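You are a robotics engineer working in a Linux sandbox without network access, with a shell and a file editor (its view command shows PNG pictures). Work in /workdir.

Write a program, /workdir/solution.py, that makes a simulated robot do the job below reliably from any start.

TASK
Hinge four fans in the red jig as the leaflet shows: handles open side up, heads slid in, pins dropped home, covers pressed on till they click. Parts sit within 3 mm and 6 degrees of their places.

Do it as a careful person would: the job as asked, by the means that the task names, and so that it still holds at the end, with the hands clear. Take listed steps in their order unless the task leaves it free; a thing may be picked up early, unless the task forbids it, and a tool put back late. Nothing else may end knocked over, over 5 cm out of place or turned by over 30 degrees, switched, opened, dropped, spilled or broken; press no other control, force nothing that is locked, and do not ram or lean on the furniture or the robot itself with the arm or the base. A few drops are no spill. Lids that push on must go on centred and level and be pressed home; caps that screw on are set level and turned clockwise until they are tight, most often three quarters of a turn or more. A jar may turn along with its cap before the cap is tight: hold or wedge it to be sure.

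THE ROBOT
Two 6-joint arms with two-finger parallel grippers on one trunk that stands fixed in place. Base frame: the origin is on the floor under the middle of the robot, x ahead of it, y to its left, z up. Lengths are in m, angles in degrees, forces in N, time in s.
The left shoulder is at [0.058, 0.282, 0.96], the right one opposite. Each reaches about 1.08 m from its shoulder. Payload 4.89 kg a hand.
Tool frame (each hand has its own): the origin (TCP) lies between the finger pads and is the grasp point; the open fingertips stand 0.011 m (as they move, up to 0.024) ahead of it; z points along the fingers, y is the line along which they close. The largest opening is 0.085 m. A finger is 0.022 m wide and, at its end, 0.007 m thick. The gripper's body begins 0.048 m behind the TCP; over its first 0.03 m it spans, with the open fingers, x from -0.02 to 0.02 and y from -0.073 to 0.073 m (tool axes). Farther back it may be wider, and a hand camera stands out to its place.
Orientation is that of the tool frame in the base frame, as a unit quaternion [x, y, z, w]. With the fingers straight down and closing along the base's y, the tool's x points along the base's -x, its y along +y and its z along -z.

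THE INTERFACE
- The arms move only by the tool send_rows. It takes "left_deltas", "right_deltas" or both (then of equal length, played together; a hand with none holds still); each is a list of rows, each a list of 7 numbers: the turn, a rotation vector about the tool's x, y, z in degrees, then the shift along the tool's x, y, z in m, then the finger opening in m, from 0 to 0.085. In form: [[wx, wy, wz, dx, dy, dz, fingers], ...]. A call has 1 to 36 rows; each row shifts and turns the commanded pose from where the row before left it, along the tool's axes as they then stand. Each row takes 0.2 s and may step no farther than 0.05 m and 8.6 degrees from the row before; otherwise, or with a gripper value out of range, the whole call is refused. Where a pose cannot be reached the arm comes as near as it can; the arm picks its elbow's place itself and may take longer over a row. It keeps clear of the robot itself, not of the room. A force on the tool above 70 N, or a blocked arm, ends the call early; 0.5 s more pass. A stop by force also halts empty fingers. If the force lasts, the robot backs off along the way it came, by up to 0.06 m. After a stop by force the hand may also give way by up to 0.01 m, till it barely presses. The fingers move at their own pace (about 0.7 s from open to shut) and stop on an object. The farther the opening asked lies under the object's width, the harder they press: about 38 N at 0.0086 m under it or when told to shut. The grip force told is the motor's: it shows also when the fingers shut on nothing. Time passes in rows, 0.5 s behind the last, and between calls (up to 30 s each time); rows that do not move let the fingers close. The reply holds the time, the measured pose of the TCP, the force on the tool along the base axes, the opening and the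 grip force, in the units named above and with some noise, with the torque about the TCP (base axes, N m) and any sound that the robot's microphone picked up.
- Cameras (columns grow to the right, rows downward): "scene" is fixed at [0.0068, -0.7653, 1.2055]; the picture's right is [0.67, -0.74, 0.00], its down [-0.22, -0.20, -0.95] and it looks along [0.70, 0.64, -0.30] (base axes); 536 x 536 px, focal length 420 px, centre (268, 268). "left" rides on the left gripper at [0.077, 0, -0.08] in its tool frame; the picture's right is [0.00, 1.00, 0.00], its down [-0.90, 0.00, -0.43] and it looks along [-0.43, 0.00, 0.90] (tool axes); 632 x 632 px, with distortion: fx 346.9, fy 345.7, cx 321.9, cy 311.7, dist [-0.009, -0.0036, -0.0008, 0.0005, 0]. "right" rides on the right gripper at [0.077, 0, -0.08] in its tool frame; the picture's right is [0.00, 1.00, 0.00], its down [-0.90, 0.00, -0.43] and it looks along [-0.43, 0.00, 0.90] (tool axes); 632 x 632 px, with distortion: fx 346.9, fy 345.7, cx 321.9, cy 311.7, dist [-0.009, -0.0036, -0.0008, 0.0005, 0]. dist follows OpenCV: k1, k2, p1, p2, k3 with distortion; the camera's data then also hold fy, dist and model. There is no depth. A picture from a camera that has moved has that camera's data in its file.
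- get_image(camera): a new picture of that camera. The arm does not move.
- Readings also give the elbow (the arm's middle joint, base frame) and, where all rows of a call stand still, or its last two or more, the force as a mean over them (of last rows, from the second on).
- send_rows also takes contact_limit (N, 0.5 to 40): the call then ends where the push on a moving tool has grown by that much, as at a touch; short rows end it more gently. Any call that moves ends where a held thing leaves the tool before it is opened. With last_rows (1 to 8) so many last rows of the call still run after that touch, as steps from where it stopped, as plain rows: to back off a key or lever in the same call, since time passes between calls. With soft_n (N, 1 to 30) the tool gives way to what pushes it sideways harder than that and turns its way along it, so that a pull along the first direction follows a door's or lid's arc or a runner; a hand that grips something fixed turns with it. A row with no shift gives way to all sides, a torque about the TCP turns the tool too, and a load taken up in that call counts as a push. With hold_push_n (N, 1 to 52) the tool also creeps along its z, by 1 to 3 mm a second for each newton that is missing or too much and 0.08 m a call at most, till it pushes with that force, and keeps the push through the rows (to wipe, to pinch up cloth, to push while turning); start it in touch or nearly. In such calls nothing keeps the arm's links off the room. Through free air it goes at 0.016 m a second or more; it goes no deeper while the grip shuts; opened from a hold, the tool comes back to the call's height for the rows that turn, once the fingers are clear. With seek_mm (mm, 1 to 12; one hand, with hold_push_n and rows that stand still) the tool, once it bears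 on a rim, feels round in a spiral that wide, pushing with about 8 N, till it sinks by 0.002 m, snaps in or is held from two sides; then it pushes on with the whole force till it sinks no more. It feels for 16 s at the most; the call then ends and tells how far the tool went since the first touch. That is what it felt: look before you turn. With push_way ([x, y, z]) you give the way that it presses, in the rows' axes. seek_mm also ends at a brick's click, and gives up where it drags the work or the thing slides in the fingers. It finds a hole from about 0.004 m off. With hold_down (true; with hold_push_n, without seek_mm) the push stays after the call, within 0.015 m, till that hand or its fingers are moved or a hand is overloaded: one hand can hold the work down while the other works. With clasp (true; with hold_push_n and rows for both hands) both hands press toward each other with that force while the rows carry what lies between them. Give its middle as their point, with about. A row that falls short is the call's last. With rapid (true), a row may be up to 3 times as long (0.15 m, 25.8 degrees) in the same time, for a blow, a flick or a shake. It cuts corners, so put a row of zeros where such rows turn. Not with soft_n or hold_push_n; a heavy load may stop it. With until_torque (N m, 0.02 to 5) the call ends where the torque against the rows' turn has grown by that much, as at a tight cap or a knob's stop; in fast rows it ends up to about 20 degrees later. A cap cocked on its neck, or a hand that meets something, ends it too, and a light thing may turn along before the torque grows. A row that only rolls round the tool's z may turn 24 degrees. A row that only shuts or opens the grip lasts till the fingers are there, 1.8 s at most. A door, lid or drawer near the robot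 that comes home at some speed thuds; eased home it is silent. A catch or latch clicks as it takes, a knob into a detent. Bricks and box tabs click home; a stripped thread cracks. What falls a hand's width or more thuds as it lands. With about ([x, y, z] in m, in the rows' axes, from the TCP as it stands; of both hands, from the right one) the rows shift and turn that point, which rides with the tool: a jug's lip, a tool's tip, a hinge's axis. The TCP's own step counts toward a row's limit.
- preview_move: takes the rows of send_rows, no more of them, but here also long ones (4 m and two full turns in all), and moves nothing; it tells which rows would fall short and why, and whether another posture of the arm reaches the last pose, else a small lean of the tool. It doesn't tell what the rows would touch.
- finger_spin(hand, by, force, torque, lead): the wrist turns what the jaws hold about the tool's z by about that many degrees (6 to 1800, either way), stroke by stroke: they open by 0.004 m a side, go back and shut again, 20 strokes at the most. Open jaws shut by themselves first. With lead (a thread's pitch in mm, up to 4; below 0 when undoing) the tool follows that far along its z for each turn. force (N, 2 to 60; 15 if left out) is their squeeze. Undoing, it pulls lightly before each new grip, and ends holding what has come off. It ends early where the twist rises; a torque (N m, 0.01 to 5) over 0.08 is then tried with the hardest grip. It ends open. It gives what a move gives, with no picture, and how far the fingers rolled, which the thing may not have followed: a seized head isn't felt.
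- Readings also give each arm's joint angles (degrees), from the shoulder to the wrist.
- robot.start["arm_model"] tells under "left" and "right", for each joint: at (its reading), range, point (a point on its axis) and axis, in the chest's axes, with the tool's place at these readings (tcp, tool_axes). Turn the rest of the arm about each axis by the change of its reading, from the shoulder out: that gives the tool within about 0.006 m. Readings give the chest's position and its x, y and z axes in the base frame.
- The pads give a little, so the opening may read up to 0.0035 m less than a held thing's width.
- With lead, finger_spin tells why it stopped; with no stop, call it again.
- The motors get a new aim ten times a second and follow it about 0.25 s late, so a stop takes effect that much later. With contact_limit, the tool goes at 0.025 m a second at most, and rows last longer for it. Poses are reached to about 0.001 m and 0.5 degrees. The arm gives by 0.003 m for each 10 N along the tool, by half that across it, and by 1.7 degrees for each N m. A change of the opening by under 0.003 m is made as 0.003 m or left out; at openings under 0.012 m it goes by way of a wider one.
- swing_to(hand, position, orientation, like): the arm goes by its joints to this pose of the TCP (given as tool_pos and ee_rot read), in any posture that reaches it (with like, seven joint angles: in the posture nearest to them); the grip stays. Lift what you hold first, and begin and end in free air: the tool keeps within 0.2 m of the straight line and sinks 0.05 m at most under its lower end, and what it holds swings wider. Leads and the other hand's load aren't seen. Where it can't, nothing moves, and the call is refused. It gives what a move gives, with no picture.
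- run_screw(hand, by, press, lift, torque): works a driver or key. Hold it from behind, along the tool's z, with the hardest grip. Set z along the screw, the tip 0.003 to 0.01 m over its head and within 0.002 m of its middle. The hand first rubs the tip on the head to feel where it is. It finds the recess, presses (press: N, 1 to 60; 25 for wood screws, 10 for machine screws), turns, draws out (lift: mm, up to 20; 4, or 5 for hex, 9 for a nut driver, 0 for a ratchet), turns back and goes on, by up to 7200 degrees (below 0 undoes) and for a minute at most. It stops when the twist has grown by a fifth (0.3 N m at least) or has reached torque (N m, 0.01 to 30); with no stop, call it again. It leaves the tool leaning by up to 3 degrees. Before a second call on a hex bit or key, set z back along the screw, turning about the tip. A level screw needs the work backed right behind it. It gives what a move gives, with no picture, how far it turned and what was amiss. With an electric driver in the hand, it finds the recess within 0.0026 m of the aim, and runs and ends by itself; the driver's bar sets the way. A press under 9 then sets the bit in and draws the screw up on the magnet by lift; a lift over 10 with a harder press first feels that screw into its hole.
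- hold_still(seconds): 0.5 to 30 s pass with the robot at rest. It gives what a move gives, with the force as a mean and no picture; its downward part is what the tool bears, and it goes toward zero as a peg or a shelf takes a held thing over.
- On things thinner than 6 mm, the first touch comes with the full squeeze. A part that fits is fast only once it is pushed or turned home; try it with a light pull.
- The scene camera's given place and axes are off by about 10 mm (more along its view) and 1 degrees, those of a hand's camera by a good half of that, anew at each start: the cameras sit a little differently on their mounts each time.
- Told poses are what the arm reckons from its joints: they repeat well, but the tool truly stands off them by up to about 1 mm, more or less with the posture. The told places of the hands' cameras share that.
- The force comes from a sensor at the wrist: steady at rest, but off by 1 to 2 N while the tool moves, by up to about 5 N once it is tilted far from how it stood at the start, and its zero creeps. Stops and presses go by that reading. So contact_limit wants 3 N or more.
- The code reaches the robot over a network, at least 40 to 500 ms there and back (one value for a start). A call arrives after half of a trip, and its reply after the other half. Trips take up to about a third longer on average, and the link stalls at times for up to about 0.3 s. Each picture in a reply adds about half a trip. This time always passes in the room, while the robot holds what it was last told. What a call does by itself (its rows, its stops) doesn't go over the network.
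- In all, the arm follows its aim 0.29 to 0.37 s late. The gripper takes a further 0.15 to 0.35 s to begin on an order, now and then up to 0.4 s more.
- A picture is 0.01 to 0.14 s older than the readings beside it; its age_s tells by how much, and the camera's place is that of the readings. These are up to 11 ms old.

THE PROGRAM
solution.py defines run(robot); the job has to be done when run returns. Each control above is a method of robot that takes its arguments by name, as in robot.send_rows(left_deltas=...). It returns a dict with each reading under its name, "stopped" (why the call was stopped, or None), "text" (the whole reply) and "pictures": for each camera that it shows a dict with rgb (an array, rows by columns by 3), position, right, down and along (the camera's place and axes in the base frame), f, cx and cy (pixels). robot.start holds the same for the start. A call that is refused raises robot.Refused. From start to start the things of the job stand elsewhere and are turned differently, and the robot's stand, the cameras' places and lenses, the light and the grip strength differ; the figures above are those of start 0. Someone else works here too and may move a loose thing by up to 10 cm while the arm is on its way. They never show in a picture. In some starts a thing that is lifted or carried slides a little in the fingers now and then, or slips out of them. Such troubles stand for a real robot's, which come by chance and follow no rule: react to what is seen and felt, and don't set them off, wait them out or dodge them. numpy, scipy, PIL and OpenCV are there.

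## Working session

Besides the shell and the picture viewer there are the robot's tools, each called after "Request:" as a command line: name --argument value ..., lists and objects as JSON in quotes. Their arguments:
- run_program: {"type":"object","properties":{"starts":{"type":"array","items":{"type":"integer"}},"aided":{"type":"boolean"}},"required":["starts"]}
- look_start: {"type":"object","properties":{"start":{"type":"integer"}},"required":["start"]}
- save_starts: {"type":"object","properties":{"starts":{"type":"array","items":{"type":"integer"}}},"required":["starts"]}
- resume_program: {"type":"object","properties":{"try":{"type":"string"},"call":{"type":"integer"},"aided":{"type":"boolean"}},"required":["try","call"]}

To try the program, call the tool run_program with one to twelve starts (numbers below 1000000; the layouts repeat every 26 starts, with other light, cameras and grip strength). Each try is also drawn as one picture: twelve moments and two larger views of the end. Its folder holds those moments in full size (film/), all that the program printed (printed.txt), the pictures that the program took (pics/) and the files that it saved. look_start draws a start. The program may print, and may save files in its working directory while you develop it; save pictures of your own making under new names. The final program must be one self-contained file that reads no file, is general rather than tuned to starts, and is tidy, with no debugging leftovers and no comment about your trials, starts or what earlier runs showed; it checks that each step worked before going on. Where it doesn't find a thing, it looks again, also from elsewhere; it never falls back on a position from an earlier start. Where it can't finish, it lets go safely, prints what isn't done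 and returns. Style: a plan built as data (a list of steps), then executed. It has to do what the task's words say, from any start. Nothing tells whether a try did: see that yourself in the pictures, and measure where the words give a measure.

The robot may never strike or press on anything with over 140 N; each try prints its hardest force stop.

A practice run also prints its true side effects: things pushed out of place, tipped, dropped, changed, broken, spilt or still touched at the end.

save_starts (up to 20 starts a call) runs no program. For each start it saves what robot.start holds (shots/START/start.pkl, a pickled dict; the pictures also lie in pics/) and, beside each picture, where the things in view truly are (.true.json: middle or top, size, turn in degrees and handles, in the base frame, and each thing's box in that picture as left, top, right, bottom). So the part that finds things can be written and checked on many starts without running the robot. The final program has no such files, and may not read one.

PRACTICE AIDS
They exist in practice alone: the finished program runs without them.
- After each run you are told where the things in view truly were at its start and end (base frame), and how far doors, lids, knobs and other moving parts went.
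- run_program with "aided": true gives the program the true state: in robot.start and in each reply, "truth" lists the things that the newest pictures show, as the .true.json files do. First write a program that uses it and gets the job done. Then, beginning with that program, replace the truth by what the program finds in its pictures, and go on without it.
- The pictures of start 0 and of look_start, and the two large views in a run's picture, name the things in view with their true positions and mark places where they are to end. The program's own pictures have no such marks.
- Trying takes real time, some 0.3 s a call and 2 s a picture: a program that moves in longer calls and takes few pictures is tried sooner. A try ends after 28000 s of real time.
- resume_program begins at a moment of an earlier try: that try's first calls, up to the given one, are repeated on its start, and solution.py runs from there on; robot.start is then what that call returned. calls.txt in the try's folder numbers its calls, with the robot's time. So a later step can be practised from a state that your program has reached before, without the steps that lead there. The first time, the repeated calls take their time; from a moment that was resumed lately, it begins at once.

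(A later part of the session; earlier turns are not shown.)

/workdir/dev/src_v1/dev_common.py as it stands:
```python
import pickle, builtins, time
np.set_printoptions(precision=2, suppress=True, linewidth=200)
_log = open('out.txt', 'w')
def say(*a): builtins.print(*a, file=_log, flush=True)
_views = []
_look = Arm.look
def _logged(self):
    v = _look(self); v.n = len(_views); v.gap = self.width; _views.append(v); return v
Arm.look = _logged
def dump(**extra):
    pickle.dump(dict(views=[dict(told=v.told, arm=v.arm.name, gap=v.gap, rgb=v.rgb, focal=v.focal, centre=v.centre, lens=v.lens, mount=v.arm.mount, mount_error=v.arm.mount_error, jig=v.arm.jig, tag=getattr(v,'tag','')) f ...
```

```bash
cd /workdir; cat src/g_moves.py src/h_job.py src/i_run.py
```

```text
# ---------------------------------------------------------------------------- choosing a carry

BACK_OFF, LIFT = 45.0, 35.0     # the straight way onto a part, and up with it
STAGE_COST = 6.0                # of setting a part down on the way to take it anew
BENCH_EDGE = -175.0

Take = namedtuple('Take', 'cost arm part start opening grasp')


def strain(arm, tools, gap, obstacles):
    """For each tool pose a cost that grows as reach and room run short, endless where they run out."""
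    backed = tools @ shift(z=-BACK_OFF)
    spare = np.min([arm.joints(poses)[0] for poses in (tools, backed, shift(z=LIFT) @ tools)], 0)
    room = np.zeros(len(tools))
    if (spare > 0).any():
        room[spare > 0] = np.minimum(*(arm.clearance(poses[spare > 0], hand_balls(gap), obstacles)
                                       for poses in (tools, backed)))
    spare, room = np.maximum(spare, 0), np.maximum(room, 0)
    cost = 1.5 * np.exp(-spare / 15) + 10 * np.exp(-spare / 2) + 3 * np.exp(-room / 2.5) + 10 * np.exp(-room / 0.6)
    return np.where(room > 0, cost, np.inf)


def strains(arms, grasps, poses, gap, obstacles):
    """A table of costs: a row for each pose of the part, a column for each arm and grasp."""
    tools = (np.array(poses)[:, None] @ grasps).reshape(-1, 4, 4)
    return np.hstack([strain(arm, tools, gap, obstacles).reshape(len(poses), -1) for arm in arms])


def ways_to_take(arms, part, obstacles):
    """Poses in which the jaws can get the part, with their openings and a table of costs.

    A handle that lies beyond a square grasp is taken with the hand leaning sideways.
    """
    grasps, dislike = part.grasps()
    starts = [part.pose @ turn(Z, spin) for spin in part.spins]
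    openings = [part.opening] * len(starts)
    table = strains(arms, grasps, starts, part.opening, obstacles)
    if isinstance(part, Handle) and table.min() > 3:
        middle = shift(z=part.tips[0][2])
        for lean in (-7, 7, -13, 13, -18, 18, -23, 23, -28, 28, -33, 33):
            starts.append(part.pose @ middle @ turn(X, lean) @ inverse(middle))
            openings.append(part.opening + 0.55 * abs(lean))
            table = np.vstack([table, strains(arms, grasps, starts[-1:], openings[-1], obstacles) + (lean / 10) ** 2])
    return starts, openings, table + np.tile(dislike, len(arms))


class Ways:
    """The ways of a kind of part to one seat: straight there, or by a free spot where it is taken anew."""

    def __init__(self, arms, kind, seat, obstacles):
        self.arms, self.kind, self.obstacles = arms, kind, obstacles
        self.seats = [seat @ turn(Z, spin) for spin in kind.spins]

    def to_seats(self, arms, grasps):
        kind = self.kind
        offsets = kind.held_to, shift(kind.entry[0, 3]) @ kind.held_to
        tables = [strains(arms, grasps, np.array(self.seats) @ offset, kind.opening, self.obstacles) for offset in offsets]
        return np.max(tables, 0) + np.abs(kind.spins)[:, None] / 25

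    @cached_property
    def spots(self):
        """Poses on the bench between the arms in which the part stands clear of everything."""
        if self.kind is not Handle:
            return []
        poses = shift(10, 260, 0) @ grid(span(135, 27), span(216, 27), [0], [0], [0], range(0, 360, 30))
        points = apply(poses, self.kind.hull())
        room = room_round(points, 0.0, [box for box in self.obstacles if box.corners[:, 2].max() > 1])
        return poses[(room > 14) & (points[..., 0].min(1) > BENCH_EDGE + 30)]

    @cached_property
    def onward(self):
        """The table of costs at the spots, and for each spot the cost of all that follows."""
        grasps, dislike = self.kind.grasps()
        table = strains(self.arms, grasps, self.spots, self.kind.opening, self.obstacles)
        anew = table + np.tile(dislike, len(self.arms)) + STAGE_COST
        rest = (anew + self.to_seats(self.arms, grasps).min(0)).min(1, keepdims=True)
        return table, np.minimum(rest, (anew + (table + rest).min(0)).min(1, keepdims=True))

    def best_take(self, parts):
        """Which of the parts to take next, and how."""
        grasps = self.kind.grasps()[0]
        ways = [ways_to_take(self.arms, part, self.obstacles) for part in parts]
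        after = self.to_seats(self.arms, grasps).min(0)
        if min((table + after).min() for _, _, table in ways) > STAGE_COST + 2 and len(self.spots):
            after = np.minimum(after, np.add(*self.onward).min(0))
        takes = []
        for part, (starts, openings, table) in zip(parts, ways):
            row, column = np.unravel_index((table + after).argmin(), table.shape)
            takes.append(Take(table[row, column] + after[column], self.arms[column // len(grasps)], part,
                              starts[row], openings[row], grasps[column % len(grasps)]))
        take = min(takes, key=lambda take: take.cost)
        if np.isinf(take.cost):
            raise Trouble(f'no {self.kind.name} can be brought to the lane')
        return take

    def best_end(self, arm):
        """Where to bring the part as the arm now holds it, and whether that is the seat."""
        ends, costs = self.seats, self.to_seats([arm], [arm.grasp])[:, 0]
        if costs.min() > STAGE_COST and len(self.spots):
            there = strains([arm], [arm.grasp], self.spots, self.kind.opening, self.obstacles) + self.onward[1]
            ends, costs = ends + list(self.spots), np.r_[costs, there[:, 0]]
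        if np.isinf(costs.min()):
            raise Trouble(f'the {self.kind.name} cannot be set down as it is held')
        return ends[costs.argmin()], costs.argmin() < len(self.seats)


# ---------------------------------------------------------------------------- the job

# What stands about the jig and is to be left alone.
SURROUNDINGS = [
    Box((BENCH_EDGE, -2000, -40), (1500, 2000, 0)),                                 # the bench
    Box((-4, -182, 0), (8, 250, 305), shift(174, 0, 4) @ turn(Y, 30)),              # the leaflet
    Box((174, -178, 0), (370, 246, 9)),                                             # its foot
    Box((-26, 564, 0), (46, 674, 165)), Box((-14, 577, 165), (34, 684, 278)),       # the spray bottle
    Box((305, 250, 0), (390, 450, 20)), Box((415, -600, 0), (600, 600, 270)),       # boxes and cartons
    Box((165, 520, 0), (370, 770, 65)),                                             # finished fans
    Box((250, -400, 0), (440, -170, 28)),                                           # the scale
]
UNSEEN = Box((BENCH_EDGE, -2000, 0), (1500, 2000, 70))      # holds all the parts before they are found
JIG_VIEWS = (300, 0, 0), (270, 0, 30), (260, 45, 10), (250, -40, -12), (260, -45, 30), (250, -90, 5), (250, -130, 10)
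SEARCH_VIEWS = (0.15, -0.25, 0, 5), (-0.15, 0.25, 0, -10), (0.5, 0, -30, 15), (-0.5, 0, 30, -15), (0, 0.9, 0, 0), (0, -0.9, 0, 0)


class Job:
    """What is known of the bench, and the steps that the arms can take there."""

    def __init__(self, robot):
        self.arms = self.right, self.left = Arm(robot, 'right'), Arm(robot, 'left')
        self.fixed = [UNSEEN]
        self.parts, self.surveyed, self.part = [], set(), None

    def obstacles(self, *but):
        unseen = [UNSEEN] if len(self.surveyed) < len(KINDS) else []
        held = [arm.load for arm in self.arms]
        return self.fixed + unseen + self.part_boxes(0.0, *but, *held)

    def part_boxes(self, margin, *but):
        return [box for part in self.parts if part not in but for box in part.boxes(margin)]

    def loose(self, kind):
        return [part for part in self.parts if isinstance(part, kind) and part.lane is None]

    def mounted(self, kind, lane):
        return next((part for part in self.parts if isinstance(part, kind) and part.lane == lane), None)

    def go(self, arm, goal):
        """Take one arm to the goal, with the other out of its way."""
        for other in self.arms:
            if other is not arm and apart(other.pose, other.home)[0] > 20:
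                other.travel(other.home, self.obstacles())
        arm.travel(goal, self.obstacles())

    def look_from(self, arm, pose):
        """A list of the picture from this pose; empty if there is no room for the hand there."""
        arm.gap = OPEN
        if arm.clearance([pose], arm.bulk(), self.obstacles())[0] < ROOM or not arm.route(pose, self.obstacles()):
            return []
        self.go(arm, pose)
        return [arm.look()]

    # ------------------------------------------------------------------------ looking round

    def park(self):
        for arm in self.arms:
            arm.travel(arm.home, self.obstacles())

    def find_jig(self):
        views = []
        for x, y in ((620, -170), (640, -400), (640, 60), (500, -170)):
            views += self.look_from(self.right, shift(x, y, 360) @ pointing())
            jig = spot_jig(views)
            if jig is not None:
                for arm in self.arms:
                    arm.reckon_from(jig)
                self.fixed = SURROUNDINGS + JIG.solids
                return
        raise Trouble('the jig is not to be seen')

    def measure_jig(self, name):
        arm, views = getattr(self, name), []
        arm.look()
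        for nearer in (0, 30):
            for distance, yaw, tilt in JIG_VIEWS:
                target = np.array([20, arm.side * 50, 10])
                views += self.look_from(arm, arm.viewpoint(target, distance - nearer, arm.side * yaw, tilt))
            if calibrate(arm, views):
                return
        raise Trouble(f'the {name} camera does not show the jig well')

    def search(self, kind, area, known, wanted):
        """Parts in the area besides those known, looked for from more places and farther afield while some lack."""
        x, y, half_x, half_y = area
        arm = self.left if y > LANES[0] + 60 else self.right
        views, found = [], []
        for count, (dx, dy, yaw, tilt) in enumerate(SEARCH_VIEWS):
            target = np.array([x + dx * half_x, y + dy * half_y, kind.height])
            views += self.look_from(arm, arm.viewpoint(target, kind.distance, yaw, tilt))
            if len(views) >= 2:
                wider = 100 * (count > 2)
                found = find_parts(kind, views, (x, y, half_x + wider, half_y + wider), known)
                if len(found) >= wanted:
                    break
        return found[:wanted]

    def survey(self, kind):
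        """Find the parts of a kind where they are laid out."""
        found = self.search(kind, kind.supply, [], len(LANES))
        self.parts += found
        self.fixed = self.fixed + [box.moved(part.pose) for part in found for box in kind.stand]
        self.surveyed.add(kind)

    def find_again(self, part):
        """Look for a part round the place where it was last known."""
        self.parts.remove(part)
        known = [other for other in self.parts if type(other) is type(part)]
        self.parts += self.search(type(part), (*part.pose[:2, 3], 110, 110), known, 1)

    def recover(self):
        """After a step that failed: free the hands, and find the part that it was about."""
        for arm in self.arms:
            if arm.load is not None and arm.width > arm.load.width - 2.5:
                part = arm.load
                if np.linalg.norm((arm.pose - self.taken_at)[:2, 3]) > 10:
                    self.go(arm, shift(z=LIFT) @ self.taken_at)
                arm.slide(self.taken_at, step=4, rest=1, contact_limit=5)
                part.pose = self.taken_from
                self.let_go(arm)
            if arm.load is not None:
                arm.load.pose, arm.load = arm.pose @ inverse(arm.grasp), None
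        part, self.part = self.part, None
        if part is not None:
            self.find_again(part)

    def see(self, part, view):
        """Bring the part's pose up to date from a picture in which it is expected."""
        found = part.fitted(part.pose, [view], self.part_boxes(0.5, part))
        if found.score < 0.85 * part.good:
            raise Trouble(f'the {part.name} is not where it was')
        part.pose = found.pose

    # ------------------------------------------------------------------------ handling

    def take(self, take):
        """Grip the part, lift it and see how it sits in the fingers."""
        arm, part, planned = take.arm, take.part, take.part.pose
        arm.gap, self.part = take.opening, part
        self.go(arm, take.start @ take.grasp @ shift(z=-BACK_OFF))
        self.see(part, arm.look())
        if apart(planned, part.pose)[0] > 5:
            raise Trouble(f'the {part.name} has moved')
        tool = part.pose @ inverse(planned) @ take.start @ take.grasp
        arm.slide(tool @ shift(z=-28))
        if not arm.slide(tool, step=5, rest=1, contact_limit=8):
            raise Trouble(f'the fingers met something on their way to the {part.name}')
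        arm.set_fingers(part.width - 9)
        if not part.width - 2.5 < arm.width < part.width + 2.5 + take.opening - part.opening:
            raise Trouble(f'the fingers did not get the {part.name}')
        arm.load, arm.grasp = part, take.grasp
        self.taken_at, self.taken_from = tool, part.pose
        lean = twist(inverse(planned) @ take.start)[3] * isinstance(part, Handle)
        if not arm.slide(shift(z=LIFT) @ arm.aim, step=12, rest=2):
            raise Trouble(f'the {part.name} did not come up with the hand')
        self.measure_load(arm, arm.look(), lean)

    def measure_load(self, arm, view, lean=0.0):
        """Find how the part now sits between the pads; taken with a lean, it need not have come square."""
        part, slack, reaches = arm.load, np.array([4, 0.7, 4, 1.5, 5, 1.0]), (7, 5, 3, 2, 1.5, 1.5)
        guess = view.tool @ inverse(arm.grasp)
        fits = [fit(part.shape, guess, [view], slack, reaches)]
        moves = grid(span(12, 1.5), [0], span(9, 1.5), [0], span(20, 2), [0])
        if abs(lean) > 1:
            middle = shift(z=part.tips[0][2])
            moves = middle @ grid(span(4, 2), span(4, 1), span(6, 2), np.linspace(0, -lean, 12), span(4, 4), [0]) @ inverse(middle)
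            slack[[1, 3]] = 2, 5
        fits.append(fit(part.shape, hunt(part.shape, guess, [view], moves), [view], slack, reaches[1:]))
        found = fits[int(fits[1].score > fits[0].score + 0.05)]
        if found.score < 0.5:
            raise Trouble(f'the {part.name} is not to be seen in the fingers')
        arm.grasp, part.pose = inverse(found.pose) @ view.tool, found.pose

    def present(self, arm, end, entry, lane=None):
        """Hold the part before its place and measure both in one picture. Gives the place as seen."""
        self.go(arm, end @ entry @ arm.grasp)
        view = arm.look()
        self.measure_load(arm, view)
        if lane is None:
            return end
        handle = self.mounted(Handle, lane)
        if handle is None:
            slack = np.array([1, 1, 0.5, 0.1, 0.1, 0.2])
            return fit(JIG, ORIGIN, [view], slack, (3, 2, 1.5), self.part_boxes(1.0)).pose @ end
        before = handle.pose
        self.see(handle, view)
        return handle.pose @ inverse(before) @ end

    def ease(self, arm, pose, force=6.0):
        """Move the held part gently to the pose, or until it touches. Gives what is left, in the pose's axes."""
        arm.slide(pose @ arm.grasp, step=4, rest=1, contact_limit=force)
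        if arm.width < arm.load.width - 2.5:
            raise Trouble(f'the {arm.load.name} has slipped out of the fingers')
        arm.load.pose = arm.pose @ inverse(arm.grasp)
        return twist(inverse(pose) @ arm.load.pose)[:3]

    def let_go(self, arm):
        """Open the fingers and draw them back."""
        part, arm.load = arm.load, None
        arm.set_fingers(arm.width + part.opening - part.width)
        arm.slide(arm.drawn_in(arm.aim @ shift(z=-BACK_OFF)), rest=2)

    def press(self, point, force):
        """Press straight down on a point with the shut fingertips. Gives the arm and the height reached."""
        tools = np.array([shift(*point) @ pointing(0, tilt) @ shift(-8 * (tilt > 0), 0, -fingertip(0))
                          for tilt in (0, 8, 16)])
        costs = np.array([strain(arm, shift(z=8) @ tools, 0, self.obstacles()) + (0, 1, 2)
                          + 2 * (apart(arm.pose, arm.home)[0] < 20) for arm in self.arms])
        row, column = np.unravel_index(costs.argmin(), costs.shape)
        arm, tool = self.arms[row], tools[column]
        arm.gap = 0.0
        self.go(arm, shift(z=9) @ tool)
        arm.slide(shift(z=-3) @ tool, step=3, contact_limit=4)
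        arm.play([], rest=10, hold_push_n=force, push_way=list(map(float, -tool[2, :3])))
        height = point[2] + arm.pose[2, 3] - tool[2, 3]
        arm.slide(shift(z=30) @ arm.aim, rest=2)
        return height

    # ------------------------------------------------------------------------ the four steps of a fan

    def fetch(self, kind, lane):
        """Get a part into a hand that can mount it in the lane, setting it down between the arms if need be."""
        self.part = None
        if not all(self.mounted(earlier, lane) for earlier in KINDS[:KINDS.index(kind)]):
            raise Trouble('the lane is not ready')
        handle = self.mounted(Handle, lane)
        seat = shift(0, lane, POCKET_FLOOR) if handle is None else handle.pose @ kind.seat
        for _ in range(5):
            if not self.loose(kind):
                raise Trouble(f'no loose {kind.name} is to be seen')
            ways = Ways(self.arms, kind, seat, self.obstacles())
            take = ways.best_take(self.loose(kind))
            self.take(take)
            arm, part = take.arm, take.part
            end, seated = ways.best_end(arm)
            if seated:
                return arm, part, self.present(arm, end, kind.entry, lane)
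            self.present(arm, end, shift(z=14))
            self.ease(arm, shift(z=-1.5) @ end)
            self.let_go(arm)
            part.pose = end
        raise Trouble(f'no {kind.name} gets to the lane')

    def seat_handle(self, lane):
        arm, handle, seat = self.fetch(Handle, lane)
        self.ease(arm, seat @ shift(z=15))
        if self.ease(arm, seat @ shift(z=-1), 10)[2] > 2 and self.ease(arm, seat @ shift(z=-1), 10)[2] > 7:
            raise Trouble('the handle does not enter its pocket')
        self.let_go(arm)
        handle.pose = seat
        self.see(handle, arm.look())
        if not sits(handle.pose, seat, 1.8, 1.5):
            raise Trouble('the handle does not lie in its pocket')
        handle.lane = lane

    def slide_head(self, lane):
        arm, head, seat = self.fetch(Head, lane)
        self.ease(arm, seat @ shift(24, 0, 12))
        if self.ease(arm, seat @ shift(24, 0, 0.5))[2] > 1.5:
            raise Trouble('the head does not go between the rails')
        left = self.ease(arm, seat @ shift(-3, 0, 0.5), 5)
        if left[0] > 4.2:
            raise Trouble('the lug does not go into the fork')
        self.let_go(arm)
        view, handle = arm.look(), self.mounted(Handle, lane)
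        self.see(handle, view)
        head.pose = seat = handle.pose @ Head.seat
        self.see(head, view)
        if not sits(head.pose @ shift(*LUG_HOLE), seat @ shift(*LUG_HOLE), 1.6, 4):
            raise Trouble('the holes of lug and fork do not line up')
        head.lane = lane

    def drop_pin(self, lane):
        arm, pin, seat = self.fetch(Pin, lane)
        self.ease(arm, seat @ shift(z=PIN_LENGTH + 1.5))
        if self.ease(arm, seat @ Pin.held_to, 5)[2] > 4:
            raise Trouble('the pin does not go in')
        self.let_go(arm)
        pin.pose = seat
        if self.press(seat[:3, 3], 8) > seat[2, 3] + 1.5:
            raise Trouble('the pin stands proud')
        pin.lane = lane

    def press_cover(self, lane):
        arm, cover, seat = self.fetch(Cover, lane)
        for each in self.arms:
            each.heard = ''
        arm.slide(seat @ shift(z=12) @ arm.grasp)
        self.ease(arm, seat @ shift(z=5))
        if self.ease(arm, seat, 4)[2] > 2.6:
            raise Trouble('the cover does not go down on the handle')
        self.let_go(arm)
        cover.pose = seat
        for force in (30, 50):
            self.press(seat[:3, 3], force)
            if any('snap' in each.heard or 'click' in each.heard for each in self.arms):
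                cover.lane = lane
                return
        raise Trouble('the cover does not click')


def sits(pose, seat, distance, angle):
    off = apart(pose, seat)
    return off[0] < distance and off[1] < angle


# ---------------------------------------------------------------------------- the plan

PLAN = [
    (Job.park,), (Job.find_jig,),
    (Job.measure_jig, 'right'), (Job.survey, Pin), (Job.survey, Head),
    (Job.measure_jig, 'left'), (Job.survey, Cover), (Job.survey, Handle),
    *[(step, lane) for step in (Job.seat_handle, Job.slide_head, Job.drop_pin, Job.press_cover) for lane in LANES[::-1]],
    (Job.park,),
]


def run(robot):
    job = Job(robot)
    for step, *arguments in PLAN:
        for _ in range(3):
            try:
                step(job, *arguments)
                break
            except Trouble as trouble:
                reason = trouble
                try:
                    job.recover()
                except Trouble:
                    print('gave up:', step.__name__, *arguments, reason)
                    return
        else:
            print('not done:', step.__name__, *arguments, reason)
```

```bash
cd /workdir; cat src/dev_common.py dev/off.py dev/show.py dev/plan_all.py; ls runs; ls runs/017* | head -30
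```

```text
import pickle, builtins, time, traceback, functools
np.set_printoptions(precision=2, suppress=True, linewidth=200)
_log = open('out.txt', 'w'); _calls = [0]; _views = []; _fits = []
_t = [0]
def say(*a): builtins.print(f'[{_calls[0]} {_t[0]:.1f}]', *a, file=_log, flush=True)
_look = Arm.look
def _logged(self):
    v = _look(self); _calls[0] += 1; v.n = len(_views); v.meta = dict(told=v.told, arm=self.name, gap=self.width, focal=v.focal, centre=v.centre, lens=v.lens, mount=self.mount, mount_error=self.mount_error, call=_calls[0], origin=self.origin)
    _views.append(v.meta); return v
Arm.look = _logged
_read = Arm.read
def _read2(self, reply):
    _read(self, reply)
    if reply is not self.robot.start: _calls[0] += 1
    _t[0] = reply['t']
    h = [l for l in reply['text'].splitlines() if l.startswith('heard')]
    if reply['stopped'] or h: say('   ', self.name, 'STOP' if reply['stopped'] else '', (reply['stopped'] or '').replace('the force on the tool changed by as much as was asked; the commanded pose now lies on the row\'s line, as far along as the tool got','touch'), *h, 'at', self.pose[:3,3], 'F', self.force, 'w', round(self.width,1))
Arm.read = _read2
_fit = fit
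def _name(shape): return next((k.name for k in KINDS if k.shape is shape), 'jig')
def fit(shape, pose, views, *a, **k):
    f = _fit(shape, pose, views, *a, **k)
    if len(views) == 1 and hasattr(views[0], 'n'): _fits.append((views[0].n, _name(shape), f.pose, f.score))
    return f
def _wrap(cls, name, show):
    old = getattr(cls, name)
    @functools.wraps(old)
    def new(*a, **k):
        pre = show(a, None, None)
        r = old(*a, **k)
        show(a, r, pre if pre is not None else True)
        return r
    setattr(cls, name, new)
def _s_see(a, r, pre):
    if pre is None: return a[1].pose
    say(f'  see {a[1].name} v{a[2].n}', twist(a[1].pose), 'd', twist(inverse(pre) @ a[1].pose), 'sc', round(max(f[3] for f in _fits if f[0] == a[2].n and f[1] == a[1].name), 2))
def _s_load(a, r, pre):
    if pre is None: return a[1].grasp
    say(f'  load {a[1].load.name} v{a[2].n} d', twist(pre @ inverse(a[1].grasp)), 'sc', [round(float(f[3]), 2) for f in _fits[-2:]], 'w', round(a[1].width, 1))
def _s_take(a, r, pre):
    t = a[1]
    if pre is None: say(f' take {t.part.name} {t.arm.name} cost {t.cost:.1f} at', twist(t.part.pose)[[0,1,2,5]], 'rel', twist(inverse(t.part.pose) @ t.start)[3:], 'grasp', t.grasp[:3,3], round(-np.degrees(np.arcsin(t.grasp[2,0]))), 'flip' * int(t.grasp[1,1] < 0))
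def _s_ease(a, r, pre):
    if pre is not None: say('  ease left', r, 'F', a[1].force)
def _s_press(a, r, pre):
    if pre is not None: say('  press', a[2], 'N: height over seat', np.round(r - a[1][2], 2))
def _s_end(a, r, pre):
    if pre is not None and not r[1]: say('  stage at', twist(r[0])[[0,1,2,5]])
def _s_survey(a, r, pre):
    if pre is not None: say('search', a[1].name, np.round(a[2]), [tuple(np.round(twist(p.pose)[[0,1,2,5]]).astype(int).tolist()) for p in r])
for _c, _n, _f in ((Job,'see',_s_see),(Job,'measure_load',_s_load),(Job,'take',_s_take),(Job,'ease',_s_ease),(Job,'press',_s_press),(Ways,'best_end',_s_end),(Job,'search',_s_survey)): _wrap(_c, _n, _f)
def _step(f):
    @functools.wraps(f)
    def g(job, *a):
        say('STEP', f.__name__, *[getattr(x, 'name', x) for x in a]); _jobs[:] = [job]
        try: return getattr(Job, f.__name__)(job, *a)
        except Trouble as e: say('TROUBLE', e); raise
    return g
_jobs = []
PLAN = [(_step(s[0]),) + tuple(s[1:]) for s in PLAN]
_run = run
def run(robot):
    try: _run(robot)
    except Exception: say(traceback.format_exc()); raise
    finally:
        for a in _jobs[0].arms: say(a.name, 'jig', twist(inverse(a.origin)), 'mount', twist(a.mount_error))
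        pickle.dump(dict(views=_views, fits=_fits), open('views.pkl', 'wb'))
import sys,pickle,glob,json; sys.path.insert(0,'/workdir/dev')
from lib import *
np.set_printoptions(precision=2,suppress=True,linewidth=200)
class Rob:
    def __init__(s,n=0): s.start=pickle.load(open(f'/workdir/shots/{n%26}/start.pkl','rb'))
class Cam: pass
def load(run):
    run=glob.glob(f'/workdir/runs/{run}')[0]; d=pickle.load(open(f'{run}/views.pkl','rb')); V=[]
    files=[f for f in sorted(glob.glob(f'{run}/pics/*.png'),key=lambda f:int(f.split('/')[-1].split('_')[0])) if '/000_' not in f]
    files=files[-len(d['views']):] if len(files)>=len(d['views']) else files
    for n,(e,f) in enumerate(zip(d['views'],files)):
        v=View.__new__(View); a=Cam(); a.name,a.mount,a.mount_error=e['arm'],e['mount'],e['mount_error']
        v.__dict__.update(told=e['told'],arm=a,gap=e['gap'],rgb=cv2.imread(f)[:,:,::-1].copy(),focal=e['focal'],centre=e['centre'],lens=e['lens'],layers={},tag=f"c{e['call']}",n=n,file=f,origin=e['origin']); v.tool=v.told@inverse(a.mount); v.fingers=[b.moved(v.tool,0.5) for b in finger_boxes(v.gap)]
        v.fits=[(k,p,s) for i,k,p,s in d['fits'] if i==n]; V.append(v)
    return V
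SH={k.name:k.shape for k in KINDS}; SH['jig']=JIG
def best(v): return [(SH[k],max([f for f in v.fits if f[0]==k],key=lambda f:f[2])[1]) for k in dict.fromkeys(f[0] for f in v.fits)]
def truth(s):
    th={}
    for f in glob.glob(f'/workdir/shots/{s%26}/pics/*.true.json'):
        for t in json.load(open(f))['things']: th[(t['name'],tuple(t['centre']))]=t
    return {k:[(np.array(t['centre'])*1000,t['yaw']) for kk,t in sorted(th.items()) if kk[0]==n] for k,n in dict(handle='open fan handle',head='loose fan head',pin='hinge pin',cover='grey handle cover').items()}
def draw(v,items=(),s=1,crop=None,label=''):
    im=cv2.resize(v.rgb[:,:,::-1],None,fx=s,fy=s,interpolation=cv2.INTER_CUBIC); c=None
    for shape,pose in items:
        P,px,n,sd=v.edges(shape,pose)
        if not len(P): continue
        off,ct,_=v.nearest_edges(shape.layer,px,n,sd,1.5); c=px.mean(0) if c is None else c
        for q,o,k in zip(px,off,ct): cv2.circle(im,tuple(np.round(((q+.5)*s-.5)*16).astype(int)),14,(0,255,0) if abs(o)<.7 and k>4 else (0,0,255),-1,shift=4)
    if crop:
        if not np.isscalar(crop): c=v.project(np.array(crop[0],float)); crop=crop[1]
        c=np.clip(c if c is not None else (316,316),crop/2,632-crop/2); x,y=(c-crop/2).astype(int)*s; im=im[y:y+crop*s,x:x+crop*s]
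    im=im[::-1,::-1].copy(); cv2.putText(im,f'{v.n} {v.tag} {label}',(5,15),0,0.5,(0,255,255),1); return im
def mosaic(ims,n,size=None,out='/workdir/dev/o.png'):
    if size: ims=[cv2.resize(i,(size,size*i.shape[0]//i.shape[1]),interpolation=cv2.INTER_AREA) for i in ims]
    ims=list(ims)
    while len(ims)%n: ims.append(ims[0]*0)
    cv2.imwrite(out,np.vstack([np.hstack(ims[i:i+n]) for i in range(0,len(ims),n)]))
def ray(v,uv):
    K=np.array([[v.focal[0],0,v.centre[0]],[0,v.focal[1],v.centre[1]],[0,0,1]]); q=cv2.undistortPoints(np.array(uv,float).reshape(1,1,2),K,v.lens).ravel(); return unit(v.pose[:3,:3]@np.r_[q,1])
def tri(obs):
    A=np.zeros((3,3)); b=np.zeros(3)
    for v,uv in obs: r=ray(v,631-np.array(uv,float)); M=np.eye(3)-np.outer(r,r); A+=M; b+=M@v.pose[:3,3]
    return np.linalg.solve(A,b)
def boxes(v,bs,im=None,s=1):
    im=cv2.resize(v.rgb[:,:,::-1],None,fx=s,fy=s,interpolation=cv2.INTER_CUBIC)
    for b in bs:
        c=b.corners
        if ((c-v.pose[:3,3])@v.pose[:3,2]).min()<20: continue
        q=((v.project(c)+.5)*s-.5).round().astype(int)
        for i in range(8):
            for k in(1,2,4):
                if not i&k: cv2.line(im,tuple(q[i]),tuple(q[i|k]),(0,255,0),1,cv2.LINE_AA)
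    return im[::-1,::-1].copy()
from off import *
# show.py run ncols size [-p] [-cCROP] views...
V=load(sys.argv[1]); plain='-p' in sys.argv; crop=next((int(a[2:]) for a in sys.argv if a.startswith('-c')),None)
ns=[int(a) for a in sys.argv[4:] if not a.startswith(('-p','-c'))]
mosaic([draw(V[n],[] if plain else best(V[n]),s=3 if crop else 2,crop=crop) for n in ns],int(sys.argv[2]),int(sys.argv[3]))
from off import *
import time
J=pickle.load(open('jigs.pkl','rb'))
def world(s):
    job=Job(Rob(s)); T=truth(s); o=np.r_[J[s],760]
    for a in job.arms: a.reckon_from(shift(*J[s])); a.aim=a.pose=a.home
    job.fixed=SURROUNDINGS+JIG.solids; job.surveyed=set(KINDS)
    for k in KINDS:
        for c,yaw in T[k.name]:
            p=shift(*(c-o)[:2],k.height)@turn(Z,0 if k is Pin else yaw)@shift(11*(k is Head)); job.parts.append(k(p)); job.fixed=job.fixed+[b.moved(p) for b in k.stand]
    return job
def tl(G):
    return round(np.degrees(np.arcsin(G[2,0]))*-1), round(G[0,3]), 'flip' if G[1,1]<0 else ''
if __name__=='__main__':
  for s in map(int,sys.argv[1:]):
    job=world(s); t0=time.time(); line=[]
    for k in KINDS[:1]:
        for lane in LANES[::-1]:
            seat=shift(0,lane,POCKET_FLOOR)@k.seat
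            for _ in range(4):
                m=choose_move(job.arms,job.loose(k),seat,job.obstacles())
                if m is None: line.append(f'!!!NONE {k.name} {lane}'); break
                a=m.arm; a.gap=m.opening; hov=m.start@m.grasp@shift(z=-BACK_OFF); r1=a.route(hov,job.obstacles()); a.aim=m.start@m.grasp; a.load,a.grasp,a.width=m.part,m.grasp,k.width
                r2=a.route(m.end@(k.entry if m.final else shift(z=14))@m.grasp,job.obstacles()); a.load=None; a.aim=m.end@m.grasp@shift(z=-BACK_OFF)
                skew=round(twist(inverse(m.part.pose)@m.start)[3])
                line.append(f"{k.name[:2]}:{a.name[0].upper()}{tl(m.grasp)[0]}{tl(m.grasp)[2]}"+(f' skew{skew}' if skew else '')+('' if m.final else f' ->({m.end[0,3]:.0f},{m.end[1,3]:.0f},{heading(m.end):.0f})')+f' c{m.cost:.1f}'+('' if r1 else ' !R1')+('' if r2 else ' !R2'))
                m.part.pose=m.end
                if m.final: m.part.lane=lane; break
    print(s,J[s],f'{time.time()-t0:.0f}s',' | '.join(line))
002_start1
004_start0
005_start0
006_start0
007_start0
008_start0
009_start0
009_start5
010_start1
010_start10
010_start11
010_start12
010_start13
010_start2
010_start3
010_start4
010_start6
010_start7
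010_start8
010_start9
011_start0
012_start0
013_start0
014_start0
015_start2
016_start1
016_start2
017_start14
017_start15
017_start16
017_start17
017_start18
017_start19
017_start20
017_start21
017_start22
017_start23
017_start24
017_start25
runs/017_start14:
calls.txt
film
film.png
out.txt
pics
printed.txt
solution.py
views.pkl

runs/017_start15:
calls.txt
film
film.png
out.txt
pics
printed.txt
solution.py
views.pkl

runs/017_start16:
calls.txt
film
film.png
out.txt
pics
printed.txt
solution.py
views.pkl
```

View /workdir/start0/pics/000_scene.png

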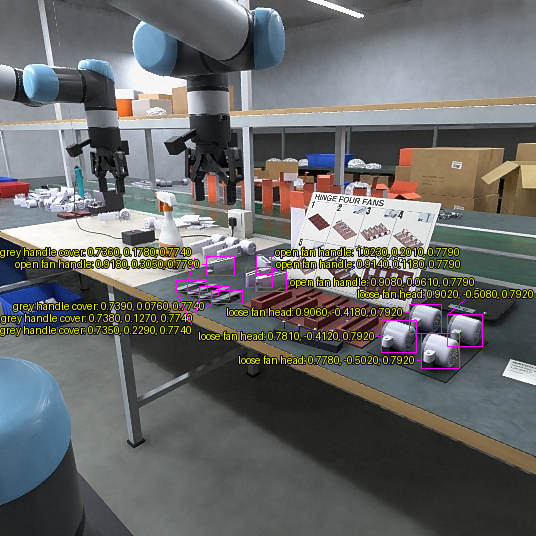

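View /workdir/start0/pics/000_right.png

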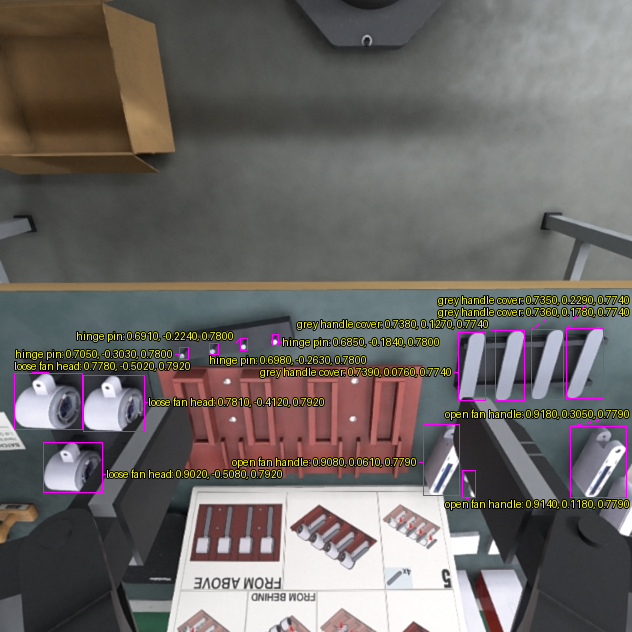

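```bash
cd /workdir; cat runs/017_start23/out.txt | cut -c1-190 | head -150
```

```text
[0 0.0] STEP park
[2 7.1] STEP find_jig
[4 11.4] STEP measure_jig right
[19 37.9] STEP survey pin
[23 48.0] search pin [-125    0   70  200] [(-112, 69, 36, 0), (-105, 30, 36, 0), (-120, 109, 36, 0), (-127, 148, 36, 0)]
[23 48.0] STEP survey head
[27 57.1] search head [  20 -320  170  150] [(64, -374, 32, -7), (75, -285, 32, -7), (-49, -270, 33, -7), (-60, -359, 32, -7)]
[27 57.1] STEP measure_jig left
[44 93.9] STEP survey cover
[48 103.9] search cover [-80 330 110 180] [(-88, 310, 17, 2), (-89, 361, 17, 2), (-86, 259, 17, 2), (-91, 412, 17, 1)]
[48 103.9] STEP survey handle
[52 111.2] search handle [ 80 370 230 200] [(105, 234, 0, -21), (144, 334, 0, 4), (24, 416, 0, -102), (233, 464, 0, -73)]
[52 111.2] STEP seat_handle -135.0
[52 111.2]  take handle right cost 0.9 at [105.46 233.93  -0.1  -21.03] rel [-0.  0. -0.] grasp [-5.05  0.   47.05] 12 
[56 126.3]   see handle v25 [105.8  233.65  -0.23  -0.03   0.07 -21.05] d [ 0.42 -0.14 -0.13  0.01  0.02 -0.02] sc 0.99
[61 133.9]   load handle v26 d [-0.33  0.12  0.94  0.07 -0.14 -0.42] sc [1.0, 1.0] w 21.2
[63 140.2]   load handle v27 d [-0.09  0.03  0.07  0.02  0.08  0.05] sc [1.0, 1.0] w 21.2
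[64 142.3]   ease left [ 0.02 -0.12  0.8 ] F [-0.2 -0.5  0.1]
[65 144.4]   ease left [-0.08 -0.15  1.5 ] F [-0.9 -2.9  3.3]
[68 148.7]   see handle v28 [  -0.36 -134.52   14.88    0.04    0.05    0.17] d [-0.37  0.07  0.11  0.01  0.03  0.15] sc 0.95
[68 148.7] STEP seat_handle -45.0
[68 148.7]  take handle right cost 1.5 at [  24.4   416.23   -0.35 -102.17] rel [ 0. -0.  0.] grasp [ 6.28  0.   46.75] -15 
[70 155.5]   see handle v29 [  24.79  415.99   -0.35   -0.06   -0.05 -102.19] d [ 0.15  0.44  0.    0.    0.   -0.01] sc 0.98
[75 163.2]   load handle v30 d [ 0.81  0.08  1.1  -0.23  0.04 -0.16] sc [0.96, 0.96] w 20.8
[77 170.2]   load handle v31 d [-0.04 -0.02  0.06  0.05  0.09  0.  ] sc [1.0, 1.0] w 20.8
[78 172.3]   ease left [-0.82 -0.05 -0.1 ] F [-0.5  0.7 -1.5]
[79 174.2]   ease left [-0.44  0.34  1.2 ] F [-0.3  0.6  1.9]
[82 178.3]   see handle v32 [ -0.17 -44.5   15.05   0.02   0.03  -0.03] d [-0.36  0.21  0.14 -0.    0.02 -0.04] sc 0.99
[82 178.3] STEP seat_handle 45.0
[82 178.3]  take handle left cost 0.9 at [144.43 333.73  -0.2    4.42] rel [ 0. -0. -0.] grasp [-5.05  0.   47.05] 12 
[85 191.0]   see handle v33 [144.61 333.98  -0.42  -0.04   0.08   4.39] d [ 0.2   0.23 -0.22 -0.01  0.01 -0.03] sc 1.0
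[90 198.7]   load handle v34 d [-0.87  0.17 -0.52 -0.71  0.05 -0.14] sc [0.9, 0.9] w 20.8
[92 203.6]   load handle v35 d [-0.08 -0.    0.06 -0.03  0.04 -0.03] sc [0.99, 0.99] w 20.8
[93 205.6]   ease left [ 0.35 -0.06  0.21] F [-0.5  0.3 -0.9]
[94 207.7]     left STOP stopped in row 6 (left hand): touch at [-4.35 44.26 66.29] F [-0.6  0.2 -1.7] w 20.8
[94 207.7]   ease left [ 0.02 -0.36  4.86] F [-0.6  0.2 -1.7]
[95 209.2]   ease left [0.24 0.03 1.03] F [-0.4  0.7 -0.2]
[98 212.9]   see handle v36 [ 0.2  44.67 14.82 -0.03  0.06 -0.03] d [-0.13 -0.58 -0.16  0.    0.04 -0.04] sc 0.94
[98 212.9] STEP seat_handle 135.0
[98 212.9]  take handle left cost 14.2 at [233.33 463.55  -0.2  -73.02] rel [23. -0.  0.] grasp [23.05 -0.   47.05] 12 flip
[100 221.5]   see handle v37 [233.06 463.82  -0.44  -0.04   0.03 -73.03] d [-0.33 -0.18 -0.24 -0.04 -0.01 -0.01] sc 1.0
[105 229.1]   load handle v38 d [-0.63 -0.06  2.22  0.6   0.07 -0.43] sc [0.96, 0.96] w 20.8
[105 229.1]   stage at [ 10. 260.   0.  90.]
[108 238.8]   load handle v39 d [ 0.02  0.   -0.01  0.01  0.08  0.04] sc [0.98, 0.98] w 20.8
[109 241.1]     left STOP stopped in row 5 (left hand): touch at [  9.14 283.18  44.66] F [ 0.4  0.1 -0.2] w 20.8
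[109 241.1]   ease left [-0.32  0.16  1.24] F [ 0.4  0.1 -0.2]
[111 244.6]  take handle right cost 0.5 at [ 10. 260.   0.  90.] rel [0. 0. 0.] grasp [ 0.    0.   47.58] 0 
[115 259.5]   see handle v40 [  9.92 259.63  -0.06  -0.03   0.03  90.25] d [-0.37  0.08 -0.06 -0.    0.03  0.25] sc 1.0
[120 267.8]   load handle v41 d [ 0.46  0.08  0.53  0.05 -0.29  0.01] sc [0.99, 0.99] w 20.8
[122 272.7]   load handle v42 d [-0.05  0.06  0.05  0.05  0.04 -0.02] sc [1.0, 1.0] w 20.8
[123 274.7]   ease left [-0.1  -0.   -0.13] F [-0.4  0.2 -0.6]
[124 276.6]   ease left [-0.11 -0.2   0.97] F [-0.7 -0.2  2.8]
[127 280.3]   see handle v43 [ -0.29 135.06  14.86   0.01   0.05   0.11] d [-0.25  0.02 -0.26  0.01  0.05  0.11] sc 1.0
[127 280.3] STEP slide_head -135.0
[127 280.3]  take head right cost 0.3 at [ -49.17 -269.9    32.58   -7.28] rel [ 0. -0.  0.] grasp [ 0.    0.   12.12] 0 
[130 287.5]   see head v44 [ -49.15 -269.67   32.37    0.02    0.36   -7.23] d [-0.01  0.22 -0.21 -0.02 -0.07  0.05] sc 0.95
[135 295.5]   load head v45 d [-0.1  -0.03  0.19  0.57 -0.42 -0.04] sc [0.97, 0.97] w 55.3
[137 300.9]   load head v46 d [ 0.02 -0.05 -0.24 -0.34  0.13 -0.02] sc [0.93, 0.93] w 55.3
[137 300.9]   see handle v46 [   0.07 -134.46   14.87    0.04    0.05    0.17] d [ 0.43  0.06 -0.02  0.   -0.   -0.  ] sc 1.0
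[138 302.8]   ease left [-0.15  0.3   0.21] F [-0.5  0.3 -0.3]
[139 304.5]   ease left [-0.54 -0.24  0.51] F [ 0.1 -2.   0.2]
[140 306.9]     right STOP stopped in row 8 (right hand): touch at [  87.78 -139.16   46.76] F [ 1.4 -1.2 -0.7] w 55.3
[140 306.9]   ease left [ 2.08 -0.43 -0.  ] F [ 1.4 -1.2 -0.7]
[143 310.7]   see handle v47 [  -0.58 -134.4    14.93    0.04    0.03    0.12] d [-0.65  0.07  0.07 -0.   -0.02 -0.04] sc 1.0
[143 310.7]   see head v47 [  87.74 -139.19   34.06   -0.02    0.04   -0.11] d [-0.19 -0.37 -0.12 -0.05  0.01 -0.23] sc 0.94
[143 310.7] STEP slide_head -45.0
[143 310.7]  take head right cost 0.4 at [ -60.09 -358.94   32.38   -7.07] rel [-0. -0.  0.] grasp [ 0.    0.   12.12] 0 
[145 315.2]   see head v48 [ -60.02 -358.8    32.27    0.02    0.25   -7.22] d [ 0.05  0.15 -0.11 -0.02 -0.36 -0.15] sc 0.96
[150 323.0]   load head v49 d [ 0.15  0.03  0.01  0.07 -0.33  0.03] sc [0.97, 0.97] w 55.3
[152 330.0]   load head v50 d [-0.02 -0.06 -0.02 -0.22  0.02  0.  ] sc [0.94, 0.94] w 55.3
[152 330.0]   see handle v50 [ -0.16 -44.45  14.88   0.02   0.03  -0.04] d [ 0.01  0.05 -0.18 -0.   -0.   -0.  ] sc 1.0
[153 332.0]   ease left [-0.05  0.31 -0.1 ] F [-0.2 -0.1 -0.1]
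[154 333.7]   ease left [-0.45 -0.79 -0.1 ] F [-0.2  0.3 -0.2]
[155 336.4]     right STOP stopped in row 8 (right hand): touch at [ 87.24 -50.06  46.76] F [ 0.3  0.2 -0.4] w 55.3
[155 336.4]   ease left [ 2.   -0.95  0.  ] F [ 0.3  0.2 -0.4]
[158 340.2]   see handle v51 [ -0.79 -44.37  15.2    0.02  -0.02  -0.13] d [-0.63  0.08  0.33 -0.   -0.05 -0.1 ] sc 1.0
[158 340.2]   see head v51 [ 87.45 -49.66  34.33  -0.01  -0.02  -0.26] d [-0.24 -0.47 -0.2  -0.03  0.   -0.13] sc 0.94
[158 340.2] STEP slide_head 45.0
[158 340.2]  take head right cost 0.4 at [  75.03 -285.04   32.28   -7.33] rel [ 0.  0. -0.] grasp [ 0.    0.   12.12] 0 
[160 346.4]   see head v52 [  74.74 -284.88   32.23    0.02    0.27   -7.27] d [-0.3   0.12 -0.04 -0.02  0.25  0.06] sc 0.96
[165 353.9]   load head v53 d [ 0.12  0.06  0.16  0.72 -0.17  0.09] sc [0.95, 0.95] w 55.3
[167 360.7]   load head v54 d [ 0.   -0.03 -0.05 -0.18  0.04 -0.  ] sc [0.91, 0.91] w 55.3
[167 360.7]   see handle v54 [ 0.13 44.66 14.74 -0.03  0.06  0.03] d [-0.07 -0.01 -0.08 -0.   -0.    0.06] sc 1.0
[168 362.8]   ease left [ 0.18 -0.14  0.51] F [-0.2  0.1 -0.2]
[169 364.4]   ease left [0.29 0.07 0.41] F [-0.3 -0.2  1.1]
[170 366.9]     right STOP stopped in row 8 (right hand): touch at [87.39 40.34 46.96] F [ 1.4  1.5 -0.8] w 55.3
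[170 366.9]   ease left [1.89 0.11 0.49] F [ 1.4  1.5 -0.8]
[173 370.7]   see handle v55 [-0.73 44.7  14.94 -0.03  0.03  0.06] d [-0.85  0.04  0.2  -0.   -0.03  0.03] sc 1.0
[173 370.7]   see head v55 [87.49 40.08 34.13 -0.04  0.04 -0.1 ] d [-0.3  -0.12 -0.07 -0.01  0.01 -0.16] sc 0.96
[173 370.7] STEP slide_head 135.0
[173 370.7]  take head right cost 0.5 at [  64.02 -374.23   32.38   -7.06] rel [-0.  0.  0.] grasp [-2.8   0.   11.93] 8 
[176 379.5]   see head v56 [  64.18 -374.2    32.47    0.04    0.05   -7.32] d [ 0.16  0.06  0.09  0.03 -0.11 -0.26] sc 0.94
[181 387.5]   load head v57 d [-0.3  -0.11  0.18  0.37  0.48  0.07] sc [0.93, 0.97] w 55.3
[184 397.2]   load head v58 d [ 0.04 -0.01 -0.02 -0.02 -0.19 -0.09] sc [0.92, 0.92] w 55.3
[184 397.2]   see handle v58 [  0.02 134.83  14.91   0.01   0.03   0.21] d [ 0.31 -0.23  0.05 -0.01 -0.02  0.11] sc 1.0
[185 399.1]   ease left [0.09 0.1  0.34] F [-0.7 -0.3  0.1]
[186 400.7]   ease left [0.3  0.1  0.24] F [-0.2 -0.5  0.3]
[187 403.2]     right STOP stopped in row 8 (right hand): touch at [ 84.95 130.34  46.86] F [ 0.6 -0.2  0.3] w 55.3
[187 403.2]   ease left [ 1.97 -0.38  0.44] F [ 0.6 -0.2  0.3]
[190 406.9]   see handle v59 [ -0.78 135.    14.75  -0.     0.06  -0.12] d [-0.81  0.17 -0.16 -0.01  0.03 -0.33] sc 1.0
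[190 406.9]   see head v59 [ 87.54 130.39  34.01  -0.01   0.05  -0.17] d [-0.19  0.17  0.06 -0.01 -0.01 -0.05] sc 0.95
[190 406.9] STEP drop_pin -135.0
[190 406.9]  take pin right cost 1.3 at [-126.86  147.97   36.02    0.  ] rel [ 0. -0. -0.] grasp [-3.4   0.   17.23] 8 
[192 411.6]   see pin v60 [-127.08  148.06   36.01   -0.37   -0.25   -0.  ] d [-0.22  0.09 -0.01 -0.31 -0.07 -0.  ] sc 0.57
[197 419.0]   load pin v61 d [-0.72  0.1   0.62 -1.11 -1.37  0.  ] sc [0.89, 0.92] w 6.8
[199 425.6]   load pin v62 d [-0.07  0.04 -0.03  0.01  0.51 -0.  ] sc [0.88, 0.41] w 6.8
[199 425.6]   see handle v62 [  -0.67 -134.57   14.92    0.04    0.03    0.15] d [-0.08 -0.17 -0.02  0.   -0.    0.03] sc 1.0
[200 427.4]   ease left [0.92 0.41 0.41] F [-0.1 -0.3  1. ]
[201 429.7]   ease left [-0.21 -0.08 -0.47] F [-0.4 -0.4  0.7]
[205 437.8]     right STOP stopped in row 5 (right hand): touch at [  45.09 -134.02   78.28] F [-0.4  0.2  0.1] w 0.0
[207 442.3]   press 8 N: height over seat -0.15
[207 442.3] STEP drop_pin -45.0
[207 442.3]  take pin right cost 1.3 at [-119.69  108.66   36.11   -0.  ] rel [ 0.  0. -0.] grasp [-3.4   0.   17.23] 8 
[210 448.1]   see pin v63 [-119.61  108.81   36.11   -0.17   -0.24   -0.  ] d [ 0.07  0.15 -0.   -0.06 -0.09 -0.  ] sc 0.63
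[215 455.6]   load pin v64 d [-0.11  0.17  0.71 -0.76 -0.86 -0.  ] sc [0.92, 0.42] w 6.8
[217 461.6]   load pin v65 d [ 0.09  0.01 -0.07  0.1   0.42 -0.  ] sc [0.9, 0.55] w 6.8
[217 461.6]   see handle v65 [ -0.47 -44.36  14.73   0.02   0.    -0.14] d [ 0.32  0.02 -0.47  0.    0.03 -0.  ] sc 1.0
[218 463.5]   ease left [-0.03  0.42 -0.18] F [-0.3 -0.1  0.7]
[219 465.8]   ease left [0.06 0.28 0.32] F [-0.2 -0.3  0.5]
[223 474.0]     right STOP stopped in row 5 (right hand): touch at [ 45.25 -44.92  78.18] F [0.1 0.4 1.2] w 0.0
[225 478.5]   press 8 N: height over seat -0.08
[225 478.5] STEP drop_pin 45.0
[225 478.5]  take pin right cost 1.3 at [-112.44   69.33   36.12    0.  ] rel [-0. -0.  0.] grasp [-3.4   0.   17.23] 8 
[227 482.3]   see pin v66 [-112.46   69.17   36.13   -0.19   -0.25    0.  ] d [-0.02 -0.16  0.01 -0.02 -0.08 -0.  ] sc 0.59
[232 489.8]   load pin v67 d [ 0.38  0.1   0.09  0.57 -1.34 -0.  ] sc [0.92, 0.35] w 6.8
[234 495.5]   load pin v68 d [-0.3  -0.02  0.34  0.05  0.14  0.  ] sc [0.94, 0.49] w 6.8
[234 495.5]   see handle v68 [-0.78 44.75 14.78 -0.04  0.04  0.04] d [-0.05  0.05 -0.16 -0.    0.01 -0.01] sc 1.0
[235 497.4]   ease left [0.36 0.22 0.37] F [ 0.  -0.3  0.4]
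[236 499.6]   ease left [ 0.23 -0.55 -0.16] F [0.8 0.  0.7]
[240 507.8]     right STOP stopped in row 4 (right hand): touch at [45.3  44.98 78.18] F [-0.3  0.2  1.1] w 0.0
[242 512.3]   press 8 N: height over seat -0.11
[242 512.3] STEP drop_pin 135.0
[242 512.3]  take pin right cost 1.3 at [-105.12   29.94   36.14    0.  ] rel [-0.  0.  0.] grasp [-3.4   0.   17.23] 8 
[244 515.6]   see pin v69 [-105.15   29.97   36.11   -0.19   -0.14    0.  ] d [-0.03  0.04 -0.03  0.06 -0.09 -0.  ] sc 0.55
[249 523.0]   load pin v70 d [ 0.22 -0.14  1.17  0.86 -1.43 -0.  ] sc [0.79, 0.38] w 6.8
[251 528.8]   load pin v71 d [ 0.84  0.14 -1.21 -0.29  0.3  -0.  ] sc [0.95, 0.56] w 6.8
[251 528.8]   see handle v71 [ -0.82 134.84  14.78   0.     0.04  -0.18] d [-0.04 -0.15  0.03  0.   -0.02 -0.07] sc 1.0
[252 530.7]   ease left [0.05 0.04 0.19] F [-0.3  0.   0.7]
[253 533.0]   ease left [ 0.29  0.01 -0.1 ] F [-0.6  0.1  0.9]
[257 540.9]     right STOP stopped in row 4 (right hand): touch at [ 45.15 134.88  78.28] F [-0.3  0.1  1.1] w 0.0
[259 545.4]   press 8 N: height over seat -0.1
[259 545.4] STEP press_cover -135.0
[259 545.4]  take cover right cost 0.8 at [-86.08 258.75  16.82   1.64] rel [0. 0. 0.] grasp [ 0.    0.   20.81] 0 
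[261 549.0]   see cover v72 [-86.06 258.98  17.13   0.02   0.05   1.62] d [ 0.03  0.23  0.31  0.   -0.04 -0.01] sc 1.0
[266 556.6]   load cover v73 d [-0.24  0.05  0.02  0.09  0.02 -0.14] sc [0.87, 0.87] w 20.4
[269 565.7]   load cover v74 d [ 0.35 -0.01 -2.44 -0.16 -1.43 -0.23] sc [0.72, 0.68] w 20.4
[269 565.7]   see handle v74 [  -0.16 -134.57   14.95    0.04    0.03    0.33] d [0.51 0.   0.04 0.   0.   0.18] sc 1.0
[271 568.9]   ease left [ 0.17 -0.11  0.23] F [-0.1  0.2  0.3]
[272 570.4]   ease left [ 0.11 -0.22  0.63] F [-0.5 -0.1  0.3]
[276 578.3]     right STOP stopped in row 5 (right hand): touch at [  -0.21 -134.4    82.6 ] F [-0.1  0.   1.5] w 0.0
```

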